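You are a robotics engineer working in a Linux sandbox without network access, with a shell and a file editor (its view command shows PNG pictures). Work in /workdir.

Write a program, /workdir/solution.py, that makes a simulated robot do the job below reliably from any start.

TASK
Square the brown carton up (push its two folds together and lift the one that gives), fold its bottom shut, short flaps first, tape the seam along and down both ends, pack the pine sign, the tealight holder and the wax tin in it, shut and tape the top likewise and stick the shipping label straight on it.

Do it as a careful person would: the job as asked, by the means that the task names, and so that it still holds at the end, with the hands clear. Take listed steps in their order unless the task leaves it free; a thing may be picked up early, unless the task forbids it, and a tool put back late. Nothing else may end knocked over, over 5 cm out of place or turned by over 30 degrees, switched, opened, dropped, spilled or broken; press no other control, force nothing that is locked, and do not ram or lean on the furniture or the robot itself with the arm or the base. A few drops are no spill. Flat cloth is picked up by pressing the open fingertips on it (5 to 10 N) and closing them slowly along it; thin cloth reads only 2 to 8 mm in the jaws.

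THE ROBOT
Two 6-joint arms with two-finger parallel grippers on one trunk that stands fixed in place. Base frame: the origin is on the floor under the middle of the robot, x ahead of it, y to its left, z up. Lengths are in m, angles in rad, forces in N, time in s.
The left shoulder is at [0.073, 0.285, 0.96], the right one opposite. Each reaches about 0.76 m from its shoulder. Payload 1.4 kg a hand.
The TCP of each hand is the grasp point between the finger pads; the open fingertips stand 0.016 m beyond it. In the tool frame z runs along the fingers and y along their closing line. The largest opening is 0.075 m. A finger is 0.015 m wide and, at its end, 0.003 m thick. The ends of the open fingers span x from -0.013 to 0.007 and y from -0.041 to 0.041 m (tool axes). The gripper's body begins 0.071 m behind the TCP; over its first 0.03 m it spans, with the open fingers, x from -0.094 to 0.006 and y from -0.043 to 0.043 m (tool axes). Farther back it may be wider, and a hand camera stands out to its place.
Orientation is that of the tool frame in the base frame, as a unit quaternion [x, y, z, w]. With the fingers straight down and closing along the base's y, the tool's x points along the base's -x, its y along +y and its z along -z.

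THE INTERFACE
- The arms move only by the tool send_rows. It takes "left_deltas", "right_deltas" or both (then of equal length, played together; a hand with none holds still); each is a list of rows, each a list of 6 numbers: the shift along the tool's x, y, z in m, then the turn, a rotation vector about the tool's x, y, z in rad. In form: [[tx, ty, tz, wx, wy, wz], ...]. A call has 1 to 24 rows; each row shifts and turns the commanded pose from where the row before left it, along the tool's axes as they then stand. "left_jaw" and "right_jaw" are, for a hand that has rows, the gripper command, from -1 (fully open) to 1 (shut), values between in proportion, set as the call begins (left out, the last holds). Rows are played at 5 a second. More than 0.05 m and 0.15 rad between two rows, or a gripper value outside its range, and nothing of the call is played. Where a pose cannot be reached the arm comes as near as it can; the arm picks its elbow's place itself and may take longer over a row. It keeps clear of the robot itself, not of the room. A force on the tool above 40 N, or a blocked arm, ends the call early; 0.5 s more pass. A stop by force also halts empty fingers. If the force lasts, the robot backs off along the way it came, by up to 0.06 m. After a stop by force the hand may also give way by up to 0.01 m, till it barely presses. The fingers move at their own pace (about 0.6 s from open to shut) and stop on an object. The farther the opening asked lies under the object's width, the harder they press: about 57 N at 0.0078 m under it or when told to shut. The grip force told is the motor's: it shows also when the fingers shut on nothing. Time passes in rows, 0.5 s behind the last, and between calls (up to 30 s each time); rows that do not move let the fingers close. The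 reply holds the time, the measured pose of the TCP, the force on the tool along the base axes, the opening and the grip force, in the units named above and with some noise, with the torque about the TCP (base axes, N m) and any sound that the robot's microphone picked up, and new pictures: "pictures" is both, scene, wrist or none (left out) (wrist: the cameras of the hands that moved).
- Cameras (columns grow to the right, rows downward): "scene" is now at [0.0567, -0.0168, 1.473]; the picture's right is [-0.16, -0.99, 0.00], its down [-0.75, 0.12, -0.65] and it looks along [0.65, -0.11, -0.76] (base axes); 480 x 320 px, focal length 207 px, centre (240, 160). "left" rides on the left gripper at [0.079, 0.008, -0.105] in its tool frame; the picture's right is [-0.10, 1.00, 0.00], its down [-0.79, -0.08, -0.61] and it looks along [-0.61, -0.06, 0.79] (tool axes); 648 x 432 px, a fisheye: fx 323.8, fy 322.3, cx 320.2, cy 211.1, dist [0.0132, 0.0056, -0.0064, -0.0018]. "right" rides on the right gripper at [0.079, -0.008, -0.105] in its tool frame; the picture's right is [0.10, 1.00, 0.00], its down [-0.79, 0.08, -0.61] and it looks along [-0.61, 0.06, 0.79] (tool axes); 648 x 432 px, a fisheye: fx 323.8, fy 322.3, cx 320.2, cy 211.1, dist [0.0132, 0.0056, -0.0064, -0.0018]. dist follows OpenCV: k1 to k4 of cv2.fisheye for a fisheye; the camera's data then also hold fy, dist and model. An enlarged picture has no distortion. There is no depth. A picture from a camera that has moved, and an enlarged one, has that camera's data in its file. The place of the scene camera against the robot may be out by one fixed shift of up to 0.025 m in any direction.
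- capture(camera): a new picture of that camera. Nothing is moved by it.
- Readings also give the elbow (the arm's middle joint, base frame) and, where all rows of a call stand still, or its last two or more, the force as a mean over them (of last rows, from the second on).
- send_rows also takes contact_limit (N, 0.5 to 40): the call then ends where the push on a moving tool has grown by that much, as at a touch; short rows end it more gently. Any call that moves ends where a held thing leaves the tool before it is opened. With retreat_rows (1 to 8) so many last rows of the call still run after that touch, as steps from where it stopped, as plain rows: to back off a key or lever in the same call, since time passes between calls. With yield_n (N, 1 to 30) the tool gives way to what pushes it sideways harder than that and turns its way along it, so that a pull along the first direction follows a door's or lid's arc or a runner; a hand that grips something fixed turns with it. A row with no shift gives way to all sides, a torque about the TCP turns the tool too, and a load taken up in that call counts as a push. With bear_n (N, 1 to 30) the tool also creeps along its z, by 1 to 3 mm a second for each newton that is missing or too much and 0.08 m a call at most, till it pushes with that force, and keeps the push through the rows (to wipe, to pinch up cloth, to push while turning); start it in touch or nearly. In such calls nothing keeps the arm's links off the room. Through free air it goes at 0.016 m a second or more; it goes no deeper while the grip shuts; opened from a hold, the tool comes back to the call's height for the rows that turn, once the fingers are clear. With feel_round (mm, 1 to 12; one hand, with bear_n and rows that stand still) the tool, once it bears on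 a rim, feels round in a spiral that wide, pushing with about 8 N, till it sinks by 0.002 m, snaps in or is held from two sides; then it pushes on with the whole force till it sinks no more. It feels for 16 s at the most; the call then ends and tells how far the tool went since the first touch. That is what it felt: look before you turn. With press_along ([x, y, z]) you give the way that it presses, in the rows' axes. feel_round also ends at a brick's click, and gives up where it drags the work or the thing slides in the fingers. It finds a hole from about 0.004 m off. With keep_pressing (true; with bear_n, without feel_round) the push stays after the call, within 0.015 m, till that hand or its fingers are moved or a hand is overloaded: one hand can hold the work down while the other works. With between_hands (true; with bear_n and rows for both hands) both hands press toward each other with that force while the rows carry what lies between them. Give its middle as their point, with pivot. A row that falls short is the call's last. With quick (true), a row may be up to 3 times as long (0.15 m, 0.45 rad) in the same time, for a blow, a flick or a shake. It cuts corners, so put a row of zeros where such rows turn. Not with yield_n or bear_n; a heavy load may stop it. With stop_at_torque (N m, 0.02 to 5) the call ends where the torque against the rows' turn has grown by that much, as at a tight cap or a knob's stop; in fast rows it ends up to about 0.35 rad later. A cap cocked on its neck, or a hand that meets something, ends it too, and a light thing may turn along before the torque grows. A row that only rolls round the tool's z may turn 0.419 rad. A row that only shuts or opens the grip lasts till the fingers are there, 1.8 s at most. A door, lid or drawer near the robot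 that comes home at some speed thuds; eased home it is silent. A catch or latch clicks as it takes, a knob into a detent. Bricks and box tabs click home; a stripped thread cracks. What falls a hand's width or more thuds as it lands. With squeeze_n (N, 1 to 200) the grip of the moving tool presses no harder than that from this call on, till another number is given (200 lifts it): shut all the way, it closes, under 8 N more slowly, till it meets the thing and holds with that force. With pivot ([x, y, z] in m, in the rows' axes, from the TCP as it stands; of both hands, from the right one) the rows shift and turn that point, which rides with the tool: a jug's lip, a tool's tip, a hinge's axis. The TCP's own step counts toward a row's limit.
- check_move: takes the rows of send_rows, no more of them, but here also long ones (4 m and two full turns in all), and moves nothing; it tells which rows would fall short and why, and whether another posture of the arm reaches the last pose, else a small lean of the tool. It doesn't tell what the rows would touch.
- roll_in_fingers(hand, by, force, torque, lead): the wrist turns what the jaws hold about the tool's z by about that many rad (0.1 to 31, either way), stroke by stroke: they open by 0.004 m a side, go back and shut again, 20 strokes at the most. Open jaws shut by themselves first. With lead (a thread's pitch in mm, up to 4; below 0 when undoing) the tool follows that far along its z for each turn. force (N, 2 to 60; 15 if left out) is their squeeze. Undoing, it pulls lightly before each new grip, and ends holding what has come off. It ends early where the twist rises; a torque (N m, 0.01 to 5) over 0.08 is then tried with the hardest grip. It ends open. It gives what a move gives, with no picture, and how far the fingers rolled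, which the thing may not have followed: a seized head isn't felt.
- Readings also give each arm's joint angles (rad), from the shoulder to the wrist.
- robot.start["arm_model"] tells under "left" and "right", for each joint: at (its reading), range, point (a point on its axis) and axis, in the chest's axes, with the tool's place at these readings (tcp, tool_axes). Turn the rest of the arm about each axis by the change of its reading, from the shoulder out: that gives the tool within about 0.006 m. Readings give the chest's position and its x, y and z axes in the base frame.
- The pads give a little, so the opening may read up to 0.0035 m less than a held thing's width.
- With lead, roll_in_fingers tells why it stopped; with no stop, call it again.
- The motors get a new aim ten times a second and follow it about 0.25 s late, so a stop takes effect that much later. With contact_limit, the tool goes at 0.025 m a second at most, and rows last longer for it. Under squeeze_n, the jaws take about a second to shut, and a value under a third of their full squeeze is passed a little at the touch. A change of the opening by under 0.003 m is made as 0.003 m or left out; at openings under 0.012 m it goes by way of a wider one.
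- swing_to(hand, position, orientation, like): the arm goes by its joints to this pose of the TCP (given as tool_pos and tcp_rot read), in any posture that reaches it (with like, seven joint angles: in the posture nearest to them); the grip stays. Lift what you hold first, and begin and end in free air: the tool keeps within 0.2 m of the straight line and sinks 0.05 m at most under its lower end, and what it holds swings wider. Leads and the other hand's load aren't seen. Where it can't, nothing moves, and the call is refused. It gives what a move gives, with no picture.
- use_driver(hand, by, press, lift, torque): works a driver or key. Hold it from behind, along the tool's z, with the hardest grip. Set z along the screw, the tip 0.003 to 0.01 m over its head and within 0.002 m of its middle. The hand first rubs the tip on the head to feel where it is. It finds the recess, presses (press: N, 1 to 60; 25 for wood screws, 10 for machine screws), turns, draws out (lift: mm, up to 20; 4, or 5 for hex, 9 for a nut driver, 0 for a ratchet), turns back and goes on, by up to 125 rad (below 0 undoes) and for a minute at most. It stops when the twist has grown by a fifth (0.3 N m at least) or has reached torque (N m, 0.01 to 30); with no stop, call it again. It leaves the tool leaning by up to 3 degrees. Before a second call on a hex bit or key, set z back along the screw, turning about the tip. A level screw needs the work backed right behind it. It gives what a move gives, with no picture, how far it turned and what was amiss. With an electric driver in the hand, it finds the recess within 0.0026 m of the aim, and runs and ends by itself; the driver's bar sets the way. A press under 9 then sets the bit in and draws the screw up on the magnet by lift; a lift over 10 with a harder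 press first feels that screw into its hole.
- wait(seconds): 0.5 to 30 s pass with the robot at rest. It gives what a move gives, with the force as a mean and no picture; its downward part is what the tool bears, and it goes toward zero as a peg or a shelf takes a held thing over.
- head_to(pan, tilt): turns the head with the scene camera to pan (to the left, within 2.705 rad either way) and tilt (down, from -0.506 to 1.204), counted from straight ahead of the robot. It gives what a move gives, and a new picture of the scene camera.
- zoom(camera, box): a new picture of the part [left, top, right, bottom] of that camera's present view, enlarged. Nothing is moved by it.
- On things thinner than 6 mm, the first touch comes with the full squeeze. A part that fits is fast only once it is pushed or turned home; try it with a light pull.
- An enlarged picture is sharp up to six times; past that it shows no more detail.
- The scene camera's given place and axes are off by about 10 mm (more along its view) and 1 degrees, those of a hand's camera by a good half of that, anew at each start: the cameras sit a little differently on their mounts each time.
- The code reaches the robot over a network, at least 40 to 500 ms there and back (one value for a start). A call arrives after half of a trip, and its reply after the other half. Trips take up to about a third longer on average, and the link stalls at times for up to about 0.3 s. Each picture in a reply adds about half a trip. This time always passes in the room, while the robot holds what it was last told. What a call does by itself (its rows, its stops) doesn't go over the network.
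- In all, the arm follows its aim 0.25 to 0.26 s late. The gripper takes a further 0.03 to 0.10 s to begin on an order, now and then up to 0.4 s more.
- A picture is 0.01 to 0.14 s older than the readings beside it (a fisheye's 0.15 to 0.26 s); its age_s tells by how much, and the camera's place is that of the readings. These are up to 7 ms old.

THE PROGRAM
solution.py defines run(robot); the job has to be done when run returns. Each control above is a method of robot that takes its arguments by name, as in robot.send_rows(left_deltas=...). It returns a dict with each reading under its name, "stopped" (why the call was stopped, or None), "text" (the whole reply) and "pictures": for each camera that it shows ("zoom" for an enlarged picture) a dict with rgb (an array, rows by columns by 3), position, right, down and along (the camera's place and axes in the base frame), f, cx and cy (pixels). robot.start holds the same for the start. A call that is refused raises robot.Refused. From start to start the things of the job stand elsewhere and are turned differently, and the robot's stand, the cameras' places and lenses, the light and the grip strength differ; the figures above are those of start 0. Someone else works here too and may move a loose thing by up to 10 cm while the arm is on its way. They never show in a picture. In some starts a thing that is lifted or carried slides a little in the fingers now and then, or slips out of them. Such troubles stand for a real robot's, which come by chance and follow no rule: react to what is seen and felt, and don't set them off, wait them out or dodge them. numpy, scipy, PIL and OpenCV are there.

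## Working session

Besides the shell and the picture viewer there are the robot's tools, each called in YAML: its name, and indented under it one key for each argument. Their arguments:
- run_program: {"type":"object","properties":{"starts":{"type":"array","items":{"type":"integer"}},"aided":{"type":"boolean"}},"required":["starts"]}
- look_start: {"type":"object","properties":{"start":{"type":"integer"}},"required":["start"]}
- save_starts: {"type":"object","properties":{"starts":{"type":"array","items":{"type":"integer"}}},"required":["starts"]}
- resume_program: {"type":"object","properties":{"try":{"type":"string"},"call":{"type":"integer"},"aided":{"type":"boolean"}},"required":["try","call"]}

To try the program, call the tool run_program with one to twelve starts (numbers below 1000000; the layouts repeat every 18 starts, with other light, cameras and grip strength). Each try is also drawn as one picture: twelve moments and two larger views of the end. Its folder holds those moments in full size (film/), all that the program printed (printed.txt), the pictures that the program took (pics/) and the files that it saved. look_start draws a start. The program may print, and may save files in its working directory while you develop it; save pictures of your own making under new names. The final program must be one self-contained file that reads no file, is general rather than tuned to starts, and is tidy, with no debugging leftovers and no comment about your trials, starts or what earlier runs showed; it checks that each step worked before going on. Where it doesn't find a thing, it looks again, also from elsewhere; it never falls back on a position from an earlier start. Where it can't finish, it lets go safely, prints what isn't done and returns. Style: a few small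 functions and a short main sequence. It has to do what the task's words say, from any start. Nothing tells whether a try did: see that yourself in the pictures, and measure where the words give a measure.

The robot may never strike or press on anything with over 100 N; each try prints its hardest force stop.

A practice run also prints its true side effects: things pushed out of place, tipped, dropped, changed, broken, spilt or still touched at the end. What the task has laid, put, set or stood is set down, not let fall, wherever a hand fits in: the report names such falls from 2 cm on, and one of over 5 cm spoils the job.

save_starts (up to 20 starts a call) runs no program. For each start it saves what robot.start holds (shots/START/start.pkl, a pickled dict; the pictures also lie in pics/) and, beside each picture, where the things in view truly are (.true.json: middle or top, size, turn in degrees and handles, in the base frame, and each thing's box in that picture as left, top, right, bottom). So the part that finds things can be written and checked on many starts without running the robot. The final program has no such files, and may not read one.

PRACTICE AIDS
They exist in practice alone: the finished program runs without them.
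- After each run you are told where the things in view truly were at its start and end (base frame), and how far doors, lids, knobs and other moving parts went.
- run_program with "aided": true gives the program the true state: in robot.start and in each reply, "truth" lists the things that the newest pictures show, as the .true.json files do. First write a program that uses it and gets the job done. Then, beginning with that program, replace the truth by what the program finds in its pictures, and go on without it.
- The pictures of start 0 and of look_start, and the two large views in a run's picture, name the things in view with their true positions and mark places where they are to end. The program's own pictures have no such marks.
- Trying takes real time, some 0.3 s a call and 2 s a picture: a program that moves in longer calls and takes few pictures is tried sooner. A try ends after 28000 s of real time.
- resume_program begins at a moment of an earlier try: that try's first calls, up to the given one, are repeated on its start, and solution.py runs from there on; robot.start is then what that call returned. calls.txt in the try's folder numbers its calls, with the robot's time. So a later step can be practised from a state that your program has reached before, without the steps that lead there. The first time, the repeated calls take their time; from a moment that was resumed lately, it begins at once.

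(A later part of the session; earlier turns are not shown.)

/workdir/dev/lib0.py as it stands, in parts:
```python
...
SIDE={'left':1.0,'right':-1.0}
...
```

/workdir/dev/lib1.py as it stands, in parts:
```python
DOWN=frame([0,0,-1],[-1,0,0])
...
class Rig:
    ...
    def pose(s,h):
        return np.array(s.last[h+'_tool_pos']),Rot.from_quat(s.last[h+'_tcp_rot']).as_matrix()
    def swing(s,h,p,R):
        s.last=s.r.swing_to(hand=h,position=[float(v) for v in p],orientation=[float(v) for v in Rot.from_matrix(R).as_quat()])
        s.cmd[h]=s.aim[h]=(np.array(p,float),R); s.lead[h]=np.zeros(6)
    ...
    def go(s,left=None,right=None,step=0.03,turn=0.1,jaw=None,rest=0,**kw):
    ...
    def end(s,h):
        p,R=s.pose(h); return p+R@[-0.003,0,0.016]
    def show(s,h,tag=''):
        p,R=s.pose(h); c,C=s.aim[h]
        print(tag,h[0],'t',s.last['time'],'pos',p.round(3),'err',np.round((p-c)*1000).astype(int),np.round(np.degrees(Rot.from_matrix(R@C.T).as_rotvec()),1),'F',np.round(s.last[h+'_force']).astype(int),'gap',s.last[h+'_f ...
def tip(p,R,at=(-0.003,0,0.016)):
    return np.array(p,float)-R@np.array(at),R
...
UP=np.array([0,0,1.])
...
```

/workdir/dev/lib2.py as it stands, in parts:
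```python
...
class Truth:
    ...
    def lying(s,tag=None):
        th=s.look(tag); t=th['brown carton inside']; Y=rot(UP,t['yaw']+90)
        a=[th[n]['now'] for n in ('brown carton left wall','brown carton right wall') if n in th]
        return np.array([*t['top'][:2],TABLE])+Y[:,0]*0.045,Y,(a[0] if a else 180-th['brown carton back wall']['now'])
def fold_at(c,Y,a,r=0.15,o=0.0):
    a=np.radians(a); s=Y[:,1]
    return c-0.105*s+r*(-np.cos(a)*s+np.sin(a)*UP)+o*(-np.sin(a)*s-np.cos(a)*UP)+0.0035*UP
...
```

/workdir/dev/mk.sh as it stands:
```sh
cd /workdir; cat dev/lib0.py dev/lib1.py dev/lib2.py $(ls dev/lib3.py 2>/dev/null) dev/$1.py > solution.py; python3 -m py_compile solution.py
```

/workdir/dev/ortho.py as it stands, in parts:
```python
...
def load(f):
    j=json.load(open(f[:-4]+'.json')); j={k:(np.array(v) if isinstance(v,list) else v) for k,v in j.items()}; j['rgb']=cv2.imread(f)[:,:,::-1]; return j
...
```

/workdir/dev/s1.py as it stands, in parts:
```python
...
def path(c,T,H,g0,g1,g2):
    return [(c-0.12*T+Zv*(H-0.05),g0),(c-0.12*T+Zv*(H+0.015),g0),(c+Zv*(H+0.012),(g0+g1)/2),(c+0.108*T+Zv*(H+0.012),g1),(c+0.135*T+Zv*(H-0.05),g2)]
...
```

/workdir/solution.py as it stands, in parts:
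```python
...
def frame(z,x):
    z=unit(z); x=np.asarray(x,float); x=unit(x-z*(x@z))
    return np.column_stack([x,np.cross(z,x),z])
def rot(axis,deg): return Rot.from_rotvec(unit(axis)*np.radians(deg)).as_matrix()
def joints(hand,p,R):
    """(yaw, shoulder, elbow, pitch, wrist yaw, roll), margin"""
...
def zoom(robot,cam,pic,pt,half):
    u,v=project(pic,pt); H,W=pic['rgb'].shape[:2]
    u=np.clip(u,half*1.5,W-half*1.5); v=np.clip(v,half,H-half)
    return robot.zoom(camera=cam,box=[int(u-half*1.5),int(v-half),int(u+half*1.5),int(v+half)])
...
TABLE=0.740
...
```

View /workdir/start0/pics/000_scene.png

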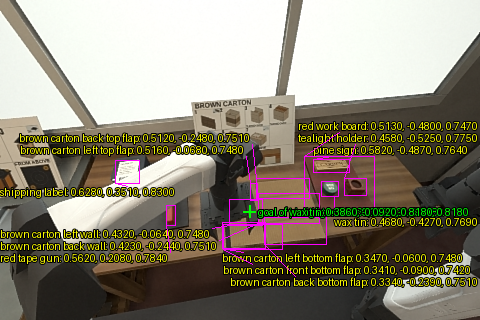

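```bash
cd /workdir && ls pics | head -80; ls runs | tail -8; ls shots/1 shots/1/pics; cat shots/1/pics/*scene*.true.json | python3 -c "
import json,sys
d=json.load(sys.stdin)
for t in (d if isinstance(d,list) else d.get('things',d)): print(t)
"; cat runs/029_start1/calls.txt | tail -70 | cut -c1-100 | head -40
```

```text
a.png
all_scene.png
b.png
024_start1
025_start1
026_start1
027_start1
028_start1
029_start1
030_start1
031_start1
shots/1:
pics
start.pkl

shots/1/pics:
000_left.json
000_left.png
000_left.true.json
000_right.json
000_right.png
000_right.true.json
000_scene.json
000_scene.png
000_scene.true.json
{'name': 'pine sign', 'centre': [0.591, -0.479, 0.764], 'size': [0.14, 0.05, 0.019], 'yaw': -143.0, 'tilt': 0, 'foot_top_z': [0.755, 0.774], 'box': [355, 128, 397, 162]}
{'name': 'brown carton inside', 'top': [0.385, 0.045, 0.818], 'size': [0.198, 0.138], 'yaw': -90.0}
{'name': 'tealight holder', 'centre': [0.481, -0.409, 0.775], 'size': [0.052, 0.052, 0.04], 'yaw': -149.0, 'tilt': 0, 'foot_top_z': [0.755, 0.795], 'box': [352, 157, 380, 181]}
{'name': 'wax tin', 'centre': [0.562, -0.354, 0.769], 'size': [0.056, 0.056, 0.028], 'yaw': -145.0, 'tilt': 0, 'foot_top_z': [0.755, 0.783], 'box': [333, 142, 352, 159]}
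{'name': 'shipping label', 'centre': [0.505, 0.407, 0.83], 'size': [0.076, 0.114, 0.0], 'yaw': -90.0, 'tilt': 0, 'foot_top_z': [0.829, 0.831], 'box': [98, 145, 130, 170]}
{'name': 'brown carton left bottom flap', 'centre': [0.345, 0.075, 0.748], 'handles': [[0.315, 0.051, 0.749]], 'moves': 'turns', 'axis': [0.0, -1.0, 0.03], 'pivot': [0.383, 0.075, 0.748], 'now': 0.0, 'shut_open': [90.0, 0.0], 'box': [195, 199, 242, 224]}
{'name': 'brown carton front bottom flap', 'centre': [0.341, 0.045, 0.742], 'handles': [[0.311, 0.079, 0.742]], 'moves': 'turns', 'axis': [0.0, 1.0, 0.0], 'pivot': [0.379, 0.045, 0.742], 'now': 0.0, 'shut_open': [90.0, 0.0], 'box': [195, 202, 262, 226]}
{'name': 'brown carton left wall', 'centre': [0.43, 0.075, 0.748], 'moves': 'turns', 'axis': [-1.0, 0.0, 0.0], 'pivot': [0.43, 0.0, 0.749], 'now': 2.0, 'shut_open': [90.0, 0.0], 'box': [196, 174, 243, 201]}
{'name': 'red tape gun', 'centre': [0.434, 0.267, 0.784], 'size': [0.307, 0.125, 0.058], 'yaw': 0.0, 'tilt': 0, 'foot_top_z': [0.755, 0.813], 'handles': [[0.34, 0.25, 0.784]], 'box': [139, 149, 172, 230]}
{'name': 'brown carton left top flap', 'centre': [0.515, 0.075, 0.748], 'handles': [[0.545, 0.075, 0.748]], 'moves': 'turns', 'axis': [0.0, 1.0, -0.03], 'pivot': [0.477, 0.075, 0.748], 'now': 0.0, 'shut_open': [90.0, 0.0], 'box': [200, 156, 242, 175]}
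{'name': 'brown carton back bottom flap', 'centre': [0.341, -0.105, 0.751], 'handles': [[0.311, -0.139, 0.751]], 'moves': 'turns', 'axis': [0.0, -1.0, 0.0], 'pivot': [0.379, -0.105, 0.751], 'now': 0.0, 'shut_open': [90.0, 0.0], 'box': [244, 200, 312, 224]}
{'name': 'brown carton front top flap', 'centre': [0.519, 0.045, 0.742], 'handles': [[0.549, 0.045, 0.742]], 'moves': 'turns', 'axis': [0.0, -1.0, 0.0], 'pivot': [0.481, 0.045, 0.742], 'now': 0.0, 'shut_open': [90.0, 0.0]}
{'name': 'brown carton back wall', 'centre': [0.43, -0.105, 0.751], 'moves': 'turns', 'axis': [-1.0, 0.0, 0.0], 'pivot': [0.43, -0.21, 0.749], 'now': 178.0, 'shut_open': [90.0, 0.0], 'box': [242, 173, 309, 201]}
{'name': 'brown carton right bottom flap', 'centre': [0.345, -0.135, 0.744], 'handles': [[0.315, -0.111, 0.744]], 'moves': 'turns', 'axis': [0.0, 1.0, -0.03], 'pivot': [0.383, -0.135, 0.744], 'now': -0.0, 'shut_open': [90.0, 0.0]}
{'name': 'black work board', 'centre': [0.44, 0.335, 0.747], 'size': [0.28, 0.33, 0.015], 'yaw': -90.0, 'tilt': 0, 'foot_top_z': [0.74, 0.755], 'box': [81, 144, 186, 236]}
{'name': 'brown carton right wall', 'centre': [0.43, -0.135, 0.744], 'moves': 'turns', 'axis': [-1.0, 0.0, 0.0], 'pivot': [0.43, -0.06, 0.743], 'now': 2.0, 'shut_open': [90.0, 0.0]}
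38 50.8 s zoom
39 52.6 s send_rows
40 52.6 s zoom
41 54.0 s send_rows
42 54.0 s zoom
43 57.0 s send_rows
44 57.1 s zoom
45 58.9 s send_rows
46 58.9 s zoom
47 60.5 s send_rows
48 60.6 s zoom
49 61.4 s send_rows
50 62.8 s send_rows
51 62.9 s zoom
52 73.5 s wait
53 73.5 s zoom
54 75.1 s send_rows
55 75.1 s zoom
56 76.7 s send_rows
57 76.8 s zoom
58 78.3 s send_rows
59 78.4 s zoom
60 80.0 s send_rows
61 80.0 s zoom
62 90.6 s wait
63 90.6 s zoom
64 91.6 s send_rows
65 93.0 s send_rows
66 94.4 s send_rows
67 95.7 s send_rows
68 97.4 s send_rows
69 98.8 s send_rows
70 100.2 s send_rows
71 101.6 s send_rows
72 101.6 s zoom
73 112.2 s wait
74 112.3 s zoom
75 113.9 s send_rows
76 113.9 s zoom
77 115.5 s send_rows
```

```bash
cd /workdir && cat runs/029_start1/printed.txt | cut -c1-200; ls runs/029_start1 runs/029_start1/pics | head -70; tail -30 runs/029_start1/calls.txt
```

```text
   TRUE touch bw=172.6 in[0.391, 0.047, 0.819] y-91 lbf=0.4 lw=7.4 rw=7.4
   TRUE 10 bw=173.1 in[0.391, 0.045, 0.818] y-91 lbf=0.4 lw=6.9 rw=6.9
   TRUE 30 bw=156.7 in[0.39, 0.046, 0.818] y-92 lbf=0.4 lw=23.3 rw=23.3
   TRUE 45 bw=142.6 in[0.39, 0.049, 0.818] y-91 lbf=0.4 lw=37.4 rw=37.4
   TRUE 60 bw=124.5 in[0.39, 0.049, 0.818] y-91 lbf=0.4 lw=55.5 rw=55.5
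   TRUE 62 bw=124.6 in[0.387, 0.045, 0.819] y-91 lbf=0.4 lw=55.5 rw=55.4
   TRUE 65 bw=121.4 in[0.387, -0.037, 0.822] y-93 lbf=0.4 lw=58.6 rw=58.6
   TRUE 78 bw=113.4 in[0.39, -0.067, 0.819] y-92 lbf=0.4 lw=66.6 rw=66.6
   TRUE 90 bw=100.7 in[0.39, -0.067, 0.819] y-93 lbf=0.4 lw=79.3 rw=79.3
   TRUE 90 bw=90.4 in[0.387, -0.09, 0.822] y-91 lbf=0.4 lw=89.6 rw=89.6
 l t 62.8 pos [0.432 0.018 0.763] err [ 0 -4  2] [-0.5 -0.4 -0.5] F [-6  5 -1] gap 0.0
 r t 62.8 pos [ 0.428 -0.207  0.894] err [0 1 4] [-0.3 -0.1 -0.1] F [-9 -5  1] gap 0.0
   TRUE held bw=89.1 in[0.387, -0.091, 0.823] y-91 lbf=0.4 lw=90.9 rw=90.9
   TRUE 75 bw=109.0 in[0.387, -0.083, 0.822] y-92 lbf=0.4 lw=71.0 rw=71.0
   TRUE 60 bw=123.8 in[0.387, -0.085, 0.82] y-92 lbf=0.4 lw=56.2 rw=56.2
   TRUE 45 bw=138.2 in[0.389, -0.089, 0.821] y-92 lbf=0.4 lw=41.8 rw=41.8
   TRUE 30 bw=140.0 in[0.389, -0.095, 0.822] y-92 lbf=0.4 lw=40.0 rw=40.0
   TRUE later bw=140.0 in[0.389, -0.096, 0.822] y-93 lbf=0.4 lw=40.0 rw=40.0
   TRUE 110 bw=69.5 in[0.386, -0.083, 0.827] y-91 lbf=0.4 lw=110.5 rw=110.5
 l t 101.6 pos [0.429 0.028 0.757] err [-4 -1 -1] [ 0.6 -0.  -0.4] F [-2  0  1] gap 0.0
 r t 101.6 pos [ 0.431 -0.152  0.878] err [ 1  4 -3] [ 1.  -0.1 -0.3] F [-10  -6  -1] gap 0.0
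   TRUE held bw=69.5 in[0.386, -0.082, 0.827] y-91 lbf=0.4 lw=110.5 rw=110.5
   TRUE 95 bw=87.0 in[0.386, -0.083, 0.819] y-91 lbf=0.3 lw=93.0 rw=93.0
   TRUE 80 bw=103.1 in[0.385, -0.083, 0.819] y-92 lbf=0.3 lw=76.9 rw=76.9
   TRUE 65 bw=118.2 in[0.386, -0.083, 0.818] y-92 lbf=0.3 lw=61.8 rw=61.8
   TRUE 50 bw=121.2 in[0.386, -0.086, 0.818] y-92 lbf=0.3 lw=58.8 rw=58.8
   TRUE later bw=121.2 in[0.387, -0.087, 0.819] y-92 lbf=0.3 lw=58.8 rw=58.8
   TRUE 125 bw=54.4 fbf=1.3 in[0.386, -0.084, 0.823] y-91 lbf=0.3 ltf=1.8 lw=125.6 rw=125.6
 l t 140.5 pos [0.432 0.034 0.759] err [-1  1  2] [-0.  -0.1  0. ] F [ 3  1 -1] gap 0.0
 r t 140.5 pos [ 0.431 -0.125  0.864] err [ 1 -3  0] [-0.2 -0.1  0.1] F [-10  -8   1] gap 0.0
   TRUE held bw=53.7 fbf=1.3 in[0.386, -0.084, 0.824] y-91 lbf=0.3 ltf=2.1 lw=126.3 rw=126.3
   TRUE 110 bw=71.5 fbf=1.3 in[0.384, -0.083, 0.818] y-91 lbf=0.3 ltf=1.3 lw=108.5 rw=108.5
   TRUE 95 bw=87.4 fbf=1.3 in[0.384, -0.082, 0.818] y-91 lbf=0.3 ltf=1.3 lw=92.6 rw=92.6
   TRUE 80 bw=100.0 fbf=1.2 in[0.384, -0.084, 0.818] y-92 lbf=0.3 ltf=1.3 lw=80.0 rw=80.0
   TRUE 65 bw=100.6 fbf=1.2 in[0.385, -0.085, 0.818] y-92 lbf=0.3 ltf=1.3 lw=79.4 rw=79.4
   TRUE later bw=100.7 fbf=1.2 in[0.385, -0.086, 0.819] y-92 lbf=0.3 ltf=1.3 lw=79.3 rw=79.3
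runs/029_start1:
calls.txt
film
film.png
pics
printed.txt
solution.py

runs/029_start1/pics:
032_zoom.json
032_zoom.png
033_scene.json
033_scene.png
036_zoom.json
036_zoom.png
040_zoom.json
040_zoom.png
042_zoom.json
042_zoom.png
045_zoom.json
045_zoom.png
047_zoom.json
047_zoom.png
049_zoom.json
049_zoom.png
052_zoom.json
052_zoom.png
054_zoom.json
054_zoom.png
056_zoom.json
056_zoom.png
059_zoom.json
059_zoom.png
062_zoom.json
062_zoom.png
065_zoom.json
065_zoom.png
067_zoom.json
067_zoom.png
069_zoom.json
069_zoom.png
071_zoom.json
071_zoom.png
074_zoom.json
074_zoom.png
077_zoom.json
077_zoom.png
088_zoom.json
088_zoom.png
091_zoom.json
091_zoom.png
093_zoom.json
093_zoom.png
095_zoom.json
095_zoom.png
097_zoom.json
097_zoom.png
100_zoom.json
100_zoom.png
103_zoom.json
103_zoom.png
113_zoom.json
113_zoom.png
116_zoom.json
116_zoom.png
118_zoom.json
118_zoom.png
120_zoom.json
120_zoom.png
122_zoom.json
78 115.5 s zoom
79 117.1 s send_rows
80 117.2 s zoom
81 118.8 s send_rows
82 118.8 s zoom
83 129.4 s wait
84 129.4 s zoom
85 130.7 s send_rows
86 132.1 s send_rows
87 133.4 s send_rows
88 134.8 s send_rows
89 136.2 s send_rows
90 137.7 s send_rows
91 139.1 s send_rows
92 140.5 s send_rows
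93 140.5 s zoom
94 151.1 s wait
95 151.2 s zoom
96 152.8 s send_rows
97 152.9 s zoom
98 154.5 s send_rows
99 154.5 s zoom
100 156.1 s send_rows
101 156.2 s zoom
102 157.8 s send_rows
103 158.0 s zoom
104 168.6 s wait
105 168.7 s zoom
106 169.6 s send_rows
107 171.2 s send_rows
```

View /workdir/pics/b.png

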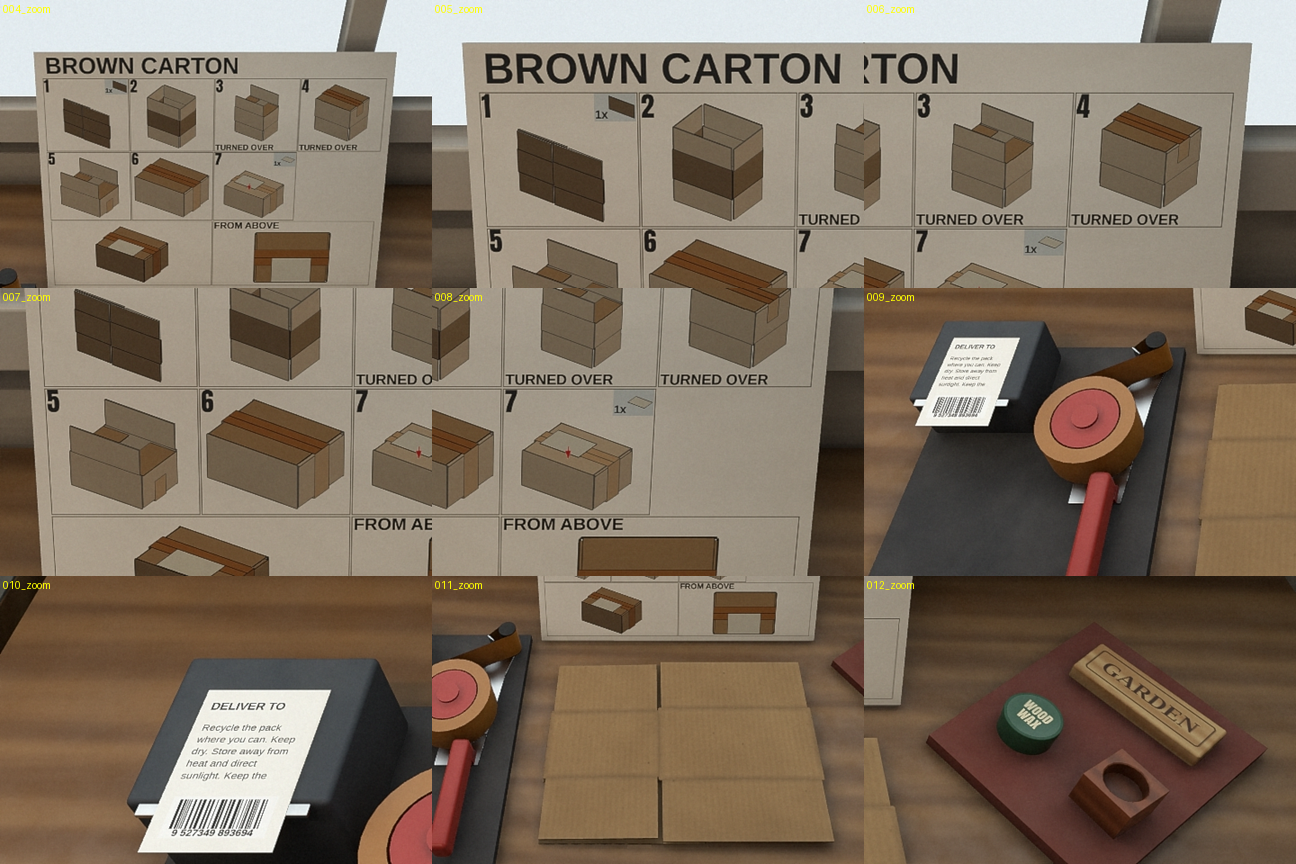

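```bash
cd /workdir && cat > dev/e16.py <<'EOF'
def run(robot):
    g=Rig(robot); see=Truth(robot)
    for h in SIDE: g.swing(h,*g.pose(h))
    pl,Rl=g.pose('left'); pr,Rr=g.pose('right')
    g.go(left=(pl+[0,0.06,0.08],Rl),right=(pr+[0,-0.02,0.06],Rr))
    g.swing('left',*tip([0.40,0.25,0.92],DOWN))
    for rep in range(3):
        c,Y,a0=see.lying('rest'); f,s=Y[:,0],Y[:,1]
        if abs(a0-90)<1.5: break
        R=Y@DOWN
        P=lambda a,z=0: fold_at(c,Y,a)+0.025*s+(0.0035+z)*UP
        g.go(right=[tip(P(a0,0.03),R),tip(P(a0,0.012),R)],rest=1)
        g.go(right=tip(P(a0,-0.005),R),step=0.004,rest=1); g.show('right'); d=g.end('right')-P(a0); print('touch',d)
        c=c+d*[0,0,1]
        top=137+2*rep
        def at(a):
            M=0.55*min(1,max(0,a-a0)/48); r=np.radians(a); N=5
            return (*tip(P(a),R),-N*UP+s*(M/0.15+N*np.cos(r))/np.sin(r))
        g.go(right=at(a0),step=0.006)
        for a in (100,120,130,top):
            g.go(right=[at(b) for b in (a-10,a)] if a<125 else at(a),step=0.006,rest=2); see.lying(a); g.show('right')
            print('  from z',180-np.degrees(np.arcsin(min(1,(g.end('right')[2]-P(0)[2])/0.15))))
        a0=top-48
        g.go(right=[at(b) for b in (125,110,100,a0)]+[tip(P(a0,0.03),R)],step=0.008,rest=1)
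    see.lying('end')
EOF
sh dev/mk.sh e16
```

```text
(no output)
```

resume_program:
  try: "029_start1"
  call: 105
  aided: true

```text
start 1: the program crashed; ended at 174 s after 6 calls; force stops 0; side effects: none; picture: runs/032_start1/film.png
truly, at the start (base frame, m): pine sign middle [0.591, -0.479, 0.764], turned -143.0 degrees; brown carton inside top [0.385, 0.045, 0.818], turned -90.0 degrees; tealight holder middle [0.481, -0.409, 0.775], turned -149.0 degrees; wax tin middle [0.562, -0.354, 0.769], turned -145.0 degrees; shipping label middle [0.505, 0.407, 0.83], turned -90.0 degrees; brown carton left bottom flap middle [0.345, 0.075, 0.748], turned to 0.0 degrees (shut 90.0, open 0.0); brown carton front bottom flap middle [0.341, 0.045, 0.742], turned to 0.0 degrees (shut 90.0, open 0.0); brown carton left wall middle [0.43, 0.075, 0.748], turned to 2.0 degrees (shut 90.0, open 0.0); red tape gun middle [0.434, 0.267, 0.784], turned 0.0 degrees; brown carton left top flap middle [0.515, 0.075, 0.748], turned to 0.0 degrees (shut 90.0, open 0.0); brown carton back bottom flap middle [0.341, -0.105, 0.751], turned to 0.0 degrees (shut 90.0, open 0.0); brown carton front top flap middle [0.519, 0.045, 0.742], turned to 0.0 degrees (shut 90.0, open 0.0); brown carton back wall middle [0.43, -0.105, 0.751], turned to 178.0 degrees (shut 90.0, open 0.0); brown carton right bottom flap middle [0.345, -0.135, 0.744], turned to -0.0 degrees (shut 90.0, open 0.0); black work board middle [0.44, 0.335, 0.747], turned -90.0 degrees; brown carton right wall middle [0.43, -0.135, 0.744], turned to 2.0 degrees (shut 90.0, open 0.0)
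truly, at the end (base frame, m): brown carton middle [0.43, -0.087, 0.742], turned -92.0 degrees; pine sign middle [0.591, -0.479, 0.764], turned -143.0 degrees; tealight holder middle [0.481, -0.409, 0.775], turned -149.0 degrees; wax tin middle [0.562, -0.354, 0.769], turned -145.0 degrees; shipping label middle [0.505, 0.407, 0.83], turned -90.0 degrees; brown carton right wall middle [0.425, -0.208, 0.817], turned to 79.2 degrees (shut 90.0, open 0.0); brown carton right top flap middle [0.51, -0.211, 0.817], turned to -0.0 degrees (shut 90.0, open 0.0); brown carton right bottom flap middle [0.34, -0.205, 0.817], turned to -0.0 degrees (shut 90.0, open 0.0); red tape gun middle [0.434, 0.267, 0.784], turned 0.0 degrees; brown carton back wall middle [0.429, -0.115, 0.893], turned to 100.8 degrees (shut 90.0, open 0.0); brown carton back top flap middle [0.517, -0.119, 0.893], turned to 0.0 degrees (shut 90.0, open 0.0); brown carton back bottom flap middle [0.34, -0.112, 0.893], turned to 0.0 degrees (shut 90.0, open 0.0); black work board middle [0.44, 0.335, 0.747], turned -90.0 degrees; red work board middle [0.551, -0.422, 0.747], turned -145.0 degrees; label feeder middle [0.531, 0.407, 0.792], turned -90.0 degrees; brown carton left wall middle [0.433, 0.005, 0.818], turned to 79.2 degrees (shut 90.0, open 0.0)
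truly, parts that move: brown carton left bottom flap turns from 90 (shut) to 0 (open) degrees: 0 at the start, 0 to 0.4 on the way, 0.3 at the end; brown carton front bottom flap turns from 90 (shut) to 0 (open) degrees: 0 at the start, 0 to 1.3 on the way, 1.2 at the end; brown carton left wall turns from 90 (shut) to 0 (open) degrees: 2 at the start, 2 to 126.3 on the way, 79.2 at the end; brown carton left top flap turns from 90 (shut) to 0 (open) degrees: 0 at the start, 0 to 2.1 on the way, 1.3 at the end; brown carton back bottom flap turns from 90 (shut) to 0 (open) degrees: 0 at the start, 0 to 0 on the way, 0 at the end; brown carton front top flap turns from 90 (shut) to 0 (open) degrees: 0 at the start, 0 to 0 on the way, 0 at the end; brown carton back wall turns from 90 (shut) to 0 (open) degrees: 178 at the start, 53.7 to 178 on the way, 100.8 at the end; brown carton right bottom flap turns from 90 (shut) to 0 (open) degrees: -0 at the start, -0 to -0 on the way, -0 at the end
   TRUE rest bw=100.8 lw=79.2 rw=79.2
Traceback (most recent call last):
  File "solution.py", line 203, in run
    c,Y,a0=see.lying('rest'); f,s=Y[:,0],Y[:,1]
           ~~~~~~~~~^^^^^^^^
  File "solution.py", line 151, in lying
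    th=s.look(tag); t=th['brown carton inside']; Y=rot(UP,t['yaw']+90)
                      ~~^^^^^^^^^^^^^^^^^^^^^^^
KeyError: 'brown carton inside'
```

```bash
cd /workdir && cat > dev/lib3.py <<'EOF'
from scipy.optimize import least_squares
def carton_fit(th):
    def model(x):
        K=Rot.from_rotvec(x[3:6]).as_matrix(); H,L,W=K.T; a=x[6]; d=-np.cos(a)*L+np.sin(a)*W; n=np.sin(a)*L+np.cos(a)*W; o=x[:3]
        side={'front':(o-0.075*d-0.00175*W,L,0.051),'back':(o+0.075*d+0.00175*W,-L,0.051),'left':(o+0.105*L+0.00175*n,d,0.047),'right':(o-0.105*L-0.00175*n,-d,0.047)}
        r=[]
        for k,(p,ax,h) in side.items():
            t=th.get('brown carton %s wall'%k)
            if t: r+=[*(p-t['centre']),*(0.1*(H+t['axis'])),0.1*(a-np.radians(180-t['now'] if k=='back' else t['now']))]
            for e,sg in (('bottom',1),('top',-1)):
                t=th.get('brown carton %s %s flap'%(k,e))
                if t: r+=[*(p-sg*h*H-t['pivot']),*(0.1*(sg*ax-t['axis']))]
        return r+[1e-5*(a-np.pi/2)]
    best=None
    for b in (0,1.57,-1.57,3.0):
        s=least_squares(model,[0.4,0,0.82,0,b,0,1.4])
        if best is None or s.cost<best.cost: best=s
        if best.cost<2e-5: break
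    x=best.x
    if best.cost>5e-5: print('poor truth fit',best.cost)
    return x[:3],Rot.from_rotvec(x[3:6]).as_matrix(),np.degrees(x[6])
def carton(s,tag=None,pt=(0.41,-0.02,0.86),half=90):
    r=zoom(s.r,'scene',s.pic,pt,half); s.th=th={t['name']:t for t in r['truth']}
    o,K,a=carton_fit(th)
    if tag is not None:
        fl=' '.join(sorted('%s=%.0f'%(''.join(w[0] for w in n.split()[2:4]),t['now']) for n,t in th.items() if n.endswith('flap') and abs(t['now'])>2))
        print('   TRUE',tag,'o',o.round(3),'H',K[:,0].round(2),'L',K[:,1].round(2),'a %.1f'%a,fl)
    return o,K,a
def lying(s,tag=None):
    o,K,a=carton(s,tag); Y=rot(UP,np.degrees(np.arctan2(K[1,0],K[0,0])))
    c=o+0.075*np.cos(np.radians(a))*Y[:,1]; c[2]=TABLE
    return c,Y,a
Truth.carton=carton; Truth.lying=lying
EOF
sh dev/mk.sh e16; python3 - <<'EOF'
import json,sys
sys.path.insert(0,'/workdir')
import solution as S
d=json.load(open('/workdir/shots/1/pics/000_scene.true.json'))
d=d if isinstance(d,list) else d.get('things',d)
print(S.carton_fit({t['name']:t for t in d}))
EOF
```

```text
(array([ 0.43  , -0.03  ,  0.7462]), array([[ 1.    ,  0.    ,  0.0003],
       [-0.    ,  1.    , -0.0014],
       [-0.0003,  0.0014,  1.    ]]), np.float64(1.97595078504132))
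```

resume_program:
  try: "029_start1"
  call: 105
  aided: true

```text
start 1: the program ran to its end; ended at 194 s after 20 calls; force stops 0; side effects: none; picture: runs/033_start1/film.png
truly, at the start (base frame, m): pine sign middle [0.591, -0.479, 0.764], turned -143.0 degrees; brown carton inside top [0.385, 0.045, 0.818], turned -90.0 degrees; tealight holder middle [0.481, -0.409, 0.775], turned -149.0 degrees; wax tin middle [0.562, -0.354, 0.769], turned -145.0 degrees; shipping label middle [0.505, 0.407, 0.83], turned -90.0 degrees; brown carton left bottom flap middle [0.345, 0.075, 0.748], turned to 0.0 degrees (shut 90.0, open 0.0); brown carton front bottom flap middle [0.341, 0.045, 0.742], turned to 0.0 degrees (shut 90.0, open 0.0); brown carton left wall middle [0.43, 0.075, 0.748], turned to 2.0 degrees (shut 90.0, open 0.0); red tape gun middle [0.434, 0.267, 0.784], turned 0.0 degrees; brown carton left top flap middle [0.515, 0.075, 0.748], turned to 0.0 degrees (shut 90.0, open 0.0); brown carton back bottom flap middle [0.341, -0.105, 0.751], turned to 0.0 degrees (shut 90.0, open 0.0); brown carton front top flap middle [0.519, 0.045, 0.742], turned to 0.0 degrees (shut 90.0, open 0.0); brown carton back wall middle [0.43, -0.105, 0.751], turned to 178.0 degrees (shut 90.0, open 0.0); brown carton right bottom flap middle [0.345, -0.135, 0.744], turned to -0.0 degrees (shut 90.0, open 0.0); black work board middle [0.44, 0.335, 0.747], turned -90.0 degrees; brown carton right wall middle [0.43, -0.135, 0.744], turned to 2.0 degrees (shut 90.0, open 0.0)
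truly, at the end (base frame, m): brown carton middle [0.428, -0.114, 0.742], turned -92.0 degrees; pine sign middle [0.591, -0.479, 0.764], turned -143.0 degrees; tealight holder middle [0.481, -0.409, 0.775], turned -149.0 degrees; wax tin middle [0.562, -0.354, 0.769], turned -145.0 degrees; shipping label middle [0.505, 0.407, 0.83], turned -90.0 degrees; brown carton back wall middle [0.428, -0.114, 0.895], turned to 89.9 degrees (shut 90.0, open 0.0); brown carton back bottom flap middle [0.339, -0.111, 0.895], turned to 0.0 degrees (shut 90.0, open 0.0); brown carton back top flap middle [0.516, -0.117, 0.895], turned to 0.0 degrees (shut 90.0, open 0.0); brown carton right wall middle [0.424, -0.221, 0.819], turned to 90.1 degrees (shut 90.0, open 0.0); brown carton right bottom flap middle [0.339, -0.218, 0.818], turned to -0.0 degrees (shut 90.0, open 0.0); brown carton right top flap middle [0.509, -0.224, 0.819], turned to -0.0 degrees (shut 90.0, open 0.0); red tape gun middle [0.434, 0.267, 0.784], turned 0.0 degrees; brown carton left wall middle [0.431, -0.007, 0.819], turned to 90.1 degrees (shut 90.0, open 0.0); black work board middle [0.44, 0.335, 0.747], turned -90.0 degrees; brown carton left bottom flap middle [0.346, -0.005, 0.819], turned to 0.3 degrees (shut 90.0, open 0.0); brown carton left top flap middle [0.516, -0.011, 0.819], turned to 1.2 degrees (shut 90.0, open 0.0)
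truly, parts that move: brown carton left bottom flap turns from 90 (shut) to 0 (open) degrees: 0 at the start, 0 to 0.3 on the way, 0.3 at the end; brown carton front bottom flap turns from 90 (shut) to 0 (open) degrees: 0 at the start, 0 to 1.2 on the way, 1.2 at the end; brown carton left wall turns from 90 (shut) to 0 (open) degrees: 2 at the start, 2 to 135 on the way, 90.1 at the end; brown carton left top flap turns from 90 (shut) to 0 (open) degrees: 0 at the start, 0 to 1.3 on the way, 1.2 at the end; brown carton back bottom flap turns from 90 (shut) to 0 (open) degrees: 0 at the start, 0 to 0 on the way, 0 at the end; brown carton front top flap turns from 90 (shut) to 0 (open) degrees: 0 at the start, 0 to 0.1 on the way, 0.1 at the end; brown carton back wall turns from 90 (shut) to 0 (open) degrees: 178 at the start, 45 to 178 on the way, 89.9 at the end; brown carton right bottom flap turns from 90 (shut) to 0 (open) degrees: -0 at the start, -0 to -0 on the way, -0 at the end
   TRUE rest o [ 0.429 -0.101  0.818] H [ 1.   -0.04  0.  ] L [0.04 1.   0.  ] a 79.2 
 r t 177.3 pos [ 0.421 -0.198  0.91 ] err [-2 -3  5] [-0.5  0.1  0.1] F [3 0 7] gap 0.0
touch [-0.0018 -0.0028 -0.0004]
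   TRUE 100 o [ 0.43  -0.074  0.818] H [ 1.   -0.04 -0.  ] L [ 0.04  1.   -0.  ] a 100.4 
 r t 181.4 pos [ 0.423 -0.142  0.911] err [-2 -1  0] [-0.6  0.1 -0. ] F [-11  -5   1] gap 0.0
  from z 98.99378229577442
   TRUE 120 o [ 0.431 -0.048  0.807] H [ 1.   -0.04  0.  ] L [0.04 1.   0.  ] a 121.9 
 r t 184.5 pos [ 0.425 -0.09   0.891] err [-1  2 -2] [-0.2  0.  -0.3] F [-10  -7   2] gap 0.0
  from z 121.30593290094521
   TRUE 130 o [ 0.433 -0.037  0.798] H [ 1.   -0.04  0.  ] L [ 0.04  1.   -0.  ] a 133.9 
 r t 186.5 pos [ 0.428 -0.068  0.872] err [ 1  3 -5] [0.  0.1 0.1] F [-9 -5  1] gap 0.0
  from z 133.13908704076042
   TRUE 137 o [ 0.433 -0.036  0.797] H [ 1.   -0.04 -0.  ] L [ 0.04  1.   -0.  ] a 135.0 
 r t 188.3 pos [ 0.428 -0.065  0.87 ] err [ 0 -7  5] [-1.1 -0.1 -0. ] F [-12  -9   4] gap 0.0
  from z 134.56360409657788
   TRUE rest o [ 0.428 -0.114  0.819] H [ 1.   -0.03 -0.  ] L [0.03 1.   0.  ] a 90.1 
   TRUE end o [ 0.428 -0.114  0.819] H [ 1.   -0.03  0.  ] L [0.03 1.   0.  ] a 90.1
```

```bash
cd /workdir && cat > dev/s2.py <<'EOF'
import sys; sys.path.insert(0,'/workdir')
from solution import *
def fork(h,o,Y,tau,psi,flip):
    f,s=Y[:,0],Y[:,1]; N=-SIDE[h]*s; e=np.cos(np.radians(psi))*f-np.sin(np.radians(psi))*UP
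    z=np.cos(np.radians(tau))*N+np.sin(np.radians(tau))*e
    return tip(o-0.1085*N,frame(z,flip*e))
for x,y,yaw in ((0.42,0,0),(0.36,0,0),(0.32,0,0),(0.42,-0.1,0),(0.42,0.1,0),(0.36,0.1,0),(0.36,0,-25),(0.42,0,-25),(0.42,0,15)):
  for tau in (15,30,45):
    for flip in (1,-1):
        out=[]
        for psi in range(-30,181,15):
            m=min(joints('right',*fork('right',np.array([x,y,z]),rot(UP,yaw),tau,psi,flip))[1] for z in ((0.82,0.9) if psi<60 else (0.865,0.9)))
            out.append('%5.2f'%m if m>0 else '    .')
        print(x,y,yaw,'tau',tau,flip,' '.join(out))
EOF
python3 dev/s2.py
```

```text
0.42 0 0 tau 15 1     .     .     .     .  0.15  0.29  0.28  0.26  0.24  0.22  0.20  0.01     .     .     .
0.42 0 0 tau 15 -1     .     .     .  0.10  0.24  0.24  0.23  0.23  0.23  0.22  0.22  0.17     .     .     .
0.42 0 0 tau 30 1     .     .     .     .  0.12  0.45  0.60  0.55  0.51  0.47  0.17     .     .     .     .
0.42 0 0 tau 30 -1     .     .     .     .  0.32  0.43  0.42  0.42  0.41  0.42  0.29     .     .     .     .
0.42 0 0 tau 45 1     .     .     .     .  0.15  0.40  0.66  0.84  0.76  0.39     .     .     .     .     .
0.42 0 0 tau 45 -1     .     .     .     .  0.24  0.38  0.36  0.35  0.36  0.37  0.13     .     .     .     .
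0.36 0 0 tau 15 1     .     .     .     .     .  0.30  0.29  0.26  0.24  0.22  0.20  0.18     .     .     .
0.36 0 0 tau 15 -1     .     .     .     .  0.19  0.24  0.24  0.23  0.23  0.22  0.22  0.22  0.09     .     .
0.36 0 0 tau 30 1     .     .     .     .     .  0.20  0.40  0.57  0.52  0.47  0.36  0.03     .     .     .
0.36 0 0 tau 30 -1     .     .     .     .  0.07  0.42  0.41  0.40  0.40  0.41  0.42  0.17     .     .     .
0.36 0 0 tau 45 1     .     .     .     .     .  0.17  0.44  0.68  0.79  0.54  0.21     .     .     .     .
0.36 0 0 tau 45 -1     .     .     .     .     .  0.29  0.33  0.33  0.33  0.34  0.30  0.01     .     .     .
0.32 0 0 tau 15 1     .     .     .     .     .  0.07  0.25  0.27  0.25  0.22  0.20  0.18  0.05     .     .
0.32 0 0 tau 15 -1     .     .     .     .  0.01  0.24  0.24  0.23  0.23  0.22  0.22  0.21  0.21     .     .
0.32 0 0 tau 30 1     .     .     .     .     .  0.04  0.24  0.44  0.52  0.47  0.43  0.17     .     .     .
0.32 0 0 tau 30 -1     .     .     .     .     .  0.25  0.35  0.39  0.39  0.39  0.41  0.28  0.03     .     .
0.32 0 0 tau 45 1     .     .     .     .     .  0.03  0.30  0.53  0.76  0.62  0.32  0.01     .     .     .
0.32 0 0 tau 45 -1     .     .     .     .     .  0.13  0.29  0.30  0.31  0.32  0.35  0.12     .     .     .
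0.42 -0.1 0 tau 15 1     .     .     .     .     .     .     .     .     .     .     .     .     .     .     .
0.42 -0.1 0 tau 15 -1     .     .     .  0.03  0.10  0.16  0.22  0.28  0.13     .     .     .     .     .     .
0.42 -0.1 0 tau 30 1     .     .     .     .  0.24  0.19  0.19  0.21  0.24  0.07     .     .     .     .     .
0.42 -0.1 0 tau 30 -1     .     .     .  0.23  0.28  0.35  0.41  0.48  0.41  0.16     .     .     .     .     .
0.42 -0.1 0 tau 45 1     .     .     .     .  0.23  0.38  0.45  0.45  0.46  0.13     .     .     .     .     .
0.42 -0.1 0 tau 45 -1     .     .     .     .  0.50  0.61  0.66  0.72  0.50  0.19     .     .     .     .     .
0.42 0.1 0 tau 15 1     .     .     .     .  0.01  0.26  0.52  0.46  0.39  0.32  0.25  0.18  0.11  0.04     .
0.42 0.1 0 tau 15 -1     .     .     .  0.01  0.17  0.06     .     .     .     .     .     .     .     .     .
0.42 0.1 0 tau 30 1     .     .     .     .  0.12  0.50  0.73  0.72  0.62  0.51  0.42  0.24     .     .     .
0.42 0.1 0 tau 30 -1     .     .     .     .  0.20  0.15  0.06     .     .     .     .     .  0.04     .     .
0.42 0.1 0 tau 45 1     .     .     .     .  0.29  0.60  0.82  1.00  0.86  0.58  0.17     .     .     .     .
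0.42 0.1 0 tau 45 -1     .     .     .     .  0.24  0.15  0.08  0.03  0.00  0.01  0.04     .     .     .     .
0.36 0.1 0 tau 15 1     .     .     .     .     .  0.02  0.46  0.52  0.44  0.36  0.28  0.20  0.13  0.06  0.02
0.36 0.1 0 tau 15 -1     .     .     .     .     .  0.02     .     .     .     .     .     .     .     .     .
0.36 0.1 0 tau 30 1     .     .     .     .     .  0.31  0.50  0.66  0.66  0.54  0.43  0.33  0.19     .     .
0.36 0.1 0 tau 30 -1     .     .     .     .     .  0.11  0.00     .     .     .     .     .     .     .     .
0.36 0.1 0 tau 45 1     .     .     .     .  0.14  0.40  0.61  0.82  0.90  0.75  0.45  0.07     .     .     .
0.36 0.1 0 tau 45 -1     .     .     .     .  0.01  0.10  0.01     .     .     .     .  0.04     .     .     .
0.36 0 -25 tau 15 1     .     .     .     .     .     .     .  0.00  0.08  0.15  0.23  0.28  0.28     .     .
0.36 0 -25 tau 15 -1     .     .     .     .     .     .     .     .     .     .     .     .     .     .     .
0.36 0 -25 tau 30 1     .     .     .     .     .     .  0.06  0.16  0.28  0.39  0.51  0.37  0.23  0.10     .
0.36 0 -25 tau 30 -1     .     .     .     .     .     .     .     .     .     .     .     .     .     .     .
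0.36 0 -25 tau 45 1     .     .     .     .  0.00  0.11  0.26  0.38  0.51  0.65  0.66  0.49  0.35  0.05     .
0.36 0 -25 tau 45 -1     .     .     .     .     .     .     .     .     .     .     .     .     .  0.09     .
0.42 0 -25 tau 15 1     .     .     .     .     .     .  0.16  0.23  0.32  0.40  0.44  0.35  0.27  0.21     .
0.42 0 -25 tau 15 -1     .     .     .     .     .     .     .     .     .     .     .     .     .     .     .
0.42 0 -25 tau 30 1     .     .     .     .     .  0.04  0.25  0.37  0.50  0.63  0.51  0.36  0.22  0.10     .
0.42 0 -25 tau 30 -1     .     .     .     .     .     .     .     .     .     .     .     .     .     .     .
0.42 0 -25 tau 45 1     .     .     .     .  0.08  0.26  0.42  0.57  0.73  0.83  0.65  0.49  0.28     .     .
0.42 0 -25 tau 45 -1     .     .     .     .     .     .     .     .     .     .     .     .     .     .     .
0.42 0 15 tau 15 1     .     .     .     .     .     .     .     .     .     .     .     .     .     .     .
0.42 0 15 tau 15 -1     .     .     .  0.04  0.10  0.15  0.21  0.14     .     .     .     .     .     .     .
0.42 0 15 tau 30 1     .     .     .  0.16  0.29  0.24  0.23  0.24  0.24     .     .     .     .     .     .
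0.42 0 15 tau 30 -1     .     .     .  0.26  0.30  0.36  0.42  0.47  0.26     .     .     .     .     .     .
0.42 0 15 tau 45 1     .     .     .     .  0.46  0.45  0.45  0.45  0.33     .     .     .     .     .     .
0.42 0 15 tau 45 -1     .     .     .  0.21  0.58  0.62  0.67  0.72  0.36     .     .     .     .     .     .
```

```bash
cd /workdir && cat dev/lay.py; python3 dev/lay.py; cat dev/s1.py; cat dev/ortho.py
```

```text
import json,numpy as np
for i in range(18):
    th={}
    for c in ('scene','left','right'):
        for t in json.load(open(f'shots/{i}/pics/000_{c}.true.json'))['things']: th.setdefault(t['name'],t)
    t=th['brown carton inside']; a=np.radians(t['yaw']+90); f=np.array([np.cos(a),np.sin(a)]); s=np.array([-f[1],f[0]])
    c=np.array(t['top'][:2])+0.045*f
    g=lambda n:(np.round(th[n]['centre'][:2],2).tolist(),int(th[n]['yaw'])) if n in th else None
    print(i,'c',c.round(2),int(t['yaw']+90),'Ay %.2f Cy %.2f'%((c+.105*s)[1],(c-.255*s)[1]),'blk',g('black work board'),'gun',g('red tape gun'),'lab',g('shipping label'),'red',g('red work board'))
0 c [ 0.43 -0.09] -3 Ay 0.01 Cy -0.35 blk None gun ([0.56, 0.21], 3) lab ([0.63, 0.35], -87) red ([0.51, -0.48], -96)
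1 c [0.43 0.04] 0 Ay 0.15 Cy -0.21 blk ([0.44, 0.34], -90) gun ([0.43, 0.27], 0) lab ([0.5, 0.41], -90) red None
2 c [ 0.43 -0.12] 8 Ay -0.02 Cy -0.37 blk ([0.49, 0.27], -91) gun ([0.48, 0.2], -1) lab ([0.56, 0.34], -91) red ([0.46, -0.5], 92)
3 c [0.39 0.06] -6 Ay 0.17 Cy -0.19 blk None gun ([0.49, 0.36], -3) lab ([0.57, 0.5], -93) red ([0.46, -0.36], -70)
4 c [ 0.5  -0.12] -4 Ay -0.02 Cy -0.38 blk ([0.52, 0.27], -95) gun ([0.5, 0.21], -5) lab ([0.59, 0.34], -95) red ([0.48, -0.55], -35)
5 c [0.45 0.06] -14 Ay 0.16 Cy -0.19 blk None gun ([0.51, 0.3], 5) lab ([0.57, 0.44], -85) red ([0.45, -0.4], 82)
6 c [0.51 0.01] -17 Ay 0.12 Cy -0.23 blk ([0.58, 0.38], -87) gun ([0.58, 0.31], 3) lab ([0.65, 0.45], -87) red ([0.5, -0.45], -170)
7 c [ 0.45 -0.02] 4 Ay 0.08 Cy -0.28 blk ([0.49, 0.26], -93) gun ([0.48, 0.2], -3) lab ([0.56, 0.33], -93) red ([0.5, -0.5], 173)
8 c [0.36 0.09] 2 Ay 0.20 Cy -0.16 blk None gun ([0.41, 0.33], 0) lab ([0.48, 0.47], -90) red ([0.48, -0.37], 30)
9 c [ 0.38 -0.01] 2 Ay 0.10 Cy -0.26 blk None gun ([0.5, 0.25], 1) lab ([0.57, 0.39], -89) red ([0.43, -0.42], 14)
10 c [0.4  0.18] -6 Ay 0.29 Cy -0.07 blk ([0.42, 0.48], -93) gun ([0.41, 0.41], -3) lab ([0.49, 0.55], -93) red None
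11 c [0.4  0.02] -7 Ay 0.13 Cy -0.23 blk ([0.48, 0.35], -86) gun ([0.48, 0.28], 4) lab ([0.54, 0.43], -86) red ([0.42, -0.34], -96)
12 c [ 0.43 -0.04] 4 Ay 0.06 Cy -0.30 blk None gun ([0.47, 0.26], -10) lab ([0.56, 0.39], -100) red ([0.5, -0.48], 82)
13 c [0.45 0.01] 10 Ay 0.11 Cy -0.24 blk None gun ([0.55, 0.24], -2) lab ([0.63, 0.38], -92) red None
14 c [ 0.33 -0.  ] 0 Ay 0.10 Cy -0.26 blk None gun ([0.33, 0.22], 0) lab ([0.4, 0.36], -90) red ([0.32, -0.46], 55)
15 c [ 0.3  -0.01] -2 Ay 0.09 Cy -0.27 blk None gun ([0.35, 0.2], 1) lab ([0.42, 0.34], -89) red None
16 c [0.29 0.09] 13 Ay 0.19 Cy -0.16 blk ([0.38, 0.37], -85) gun ([0.38, 0.3], 5) lab ([0.44, 0.45], -85) red None
17 c [0.34 0.01] 11 Ay 0.12 Cy -0.24 blk None gun ([0.39, 0.23], -1) lab ([0.46, 0.36], -91) red ([0.42, -0.44], -93)
exec(open('/workdir/dev/lib0.py').read()); exec(open('/workdir/dev/lib1.py').read())
Zv=np.array([0,0,1.])
def gun_tcp(roller,T,gam,beta,rev=False,L=0.195):
    g,b=np.radians(gam),np.radians(beta)
    n=-np.cos(g)*Zv-np.sin(g)*T; t=np.cos(g)*T-np.sin(g)*Zv; a=np.cross(t,n)
    z=np.cos(b)*n-np.sin(b)*a; y=t if rev else -t
    return roller-L*n-0.033*t,np.column_stack([np.cross(y,z),y,z])
def clear(h,p,R):
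    q,m=joints(h,p,R); w=p-0.1662*R[:,2]-0.044*R[:,0]
    for P,r in((w,0.05),(w+0.05*R[:,0],0.04),(p+R@[0.085,0,-0.11],0.02),(p+R@[-0.044,0,-0.09],0.05)):
        d=np.hypot(max(P[0]-0.15,0),max(0.86-P[2],P[2]-0.893,0))-r
        m=min(m,d*10)
    m=min(m,(np.hypot(w[0]-0.06,w[1]-0.3*SIDE[h])-0.13)*10)
    return m
def path(c,T,H,g0,g1,g2):
    return [(c-0.12*T+Zv*(H-0.05),g0),(c-0.12*T+Zv*(H+0.015),g0),(c+Zv*(H+0.012),(g0+g1)/2),(c+0.108*T+Zv*(H+0.012),g1),(c+0.135*T+Zv*(H-0.05),g2)]
if __name__=='__main__':
  for hand,rev in(('left',False),('left',True),('right',False),('right',True)):
   for gs in((0,0,0),(10,10,10),(10,50,65)):
    print(hand,'rev' if rev else 'nat',gs)
    for beta in (45,60,75,90):
        s=''
        for H in (0.845,0.92):
            for cx in (0.32,0.38,0.44):
                c=np.array([cx,-0.02,0]); res=[]
                for psi in range(0,360,5):
                    T=np.array([np.cos(np.radians(psi)),np.sin(np.radians(psi)),0])
                    res.append((min(clear(hand,*gun_tcp(p,T,g,beta,rev)) for p,g in path(c,T,H,*gs)),psi))
                ok=[r[1] for r in res if r[0]>0.05]
                s+=' | %5.2f@%3d %s'%(*max(res),('%3d-%3d'%(min(ok),max(ok)) if ok else '   -   '))
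        print('  b',beta,s)
import sys,json,numpy as np,cv2
sys.path.insert(0,'/workdir/dev')
exec(open('/workdir/dev/lib0.py').read()); exec(open('/workdir/dev/lib1.py').read())
def load(f):
    j=json.load(open(f[:-4]+'.json')); j={k:(np.array(v) if isinstance(v,list) else v) for k,v in j.items()}; j['rgb']=cv2.imread(f)[:,:,::-1]; return j
def ortho(pic,x0,x1,y0,y1,z,res):
    X,Y=np.meshgrid(np.arange(x1,x0,-res),np.arange(y1,y0,-res),indexing='ij')
    uv=project(pic,np.stack([X,Y,X*0+z],-1)).astype(np.float32)
    return cv2.remap(np.ascontiguousarray(pic['rgb']),uv[...,0]-0.5,uv[...,1]-0.5,cv2.INTER_CUBIC)
if __name__=='__main__':
    f=sys.argv[1]; a=list(map(float,sys.argv[2:8])); im=ortho(load(f),*a).copy()
    for x in np.arange(np.ceil(a[0]*50)/50,a[1],0.02):
        r=int((a[1]-x)/a[5]); cv2.line(im,(0,r),(12,r),(255,255,0)); cv2.putText(im,'%.2f'%x,(14,r+4),0,0.35,(255,255,0))
    for y in np.arange(np.ceil(a[2]*50)/50,a[3],0.02):
        r=int((a[3]-y)/a[5]); cv2.line(im,(r,0),(r,12),(255,255,0)); cv2.putText(im,'%.2f'%y,(r-12,24),0,0.35,(255,255,0))
    cv2.imwrite(sys.argv[8] if len(sys.argv)>8 else '/workdir/pics/a.png',im[:,:,::-1])
```

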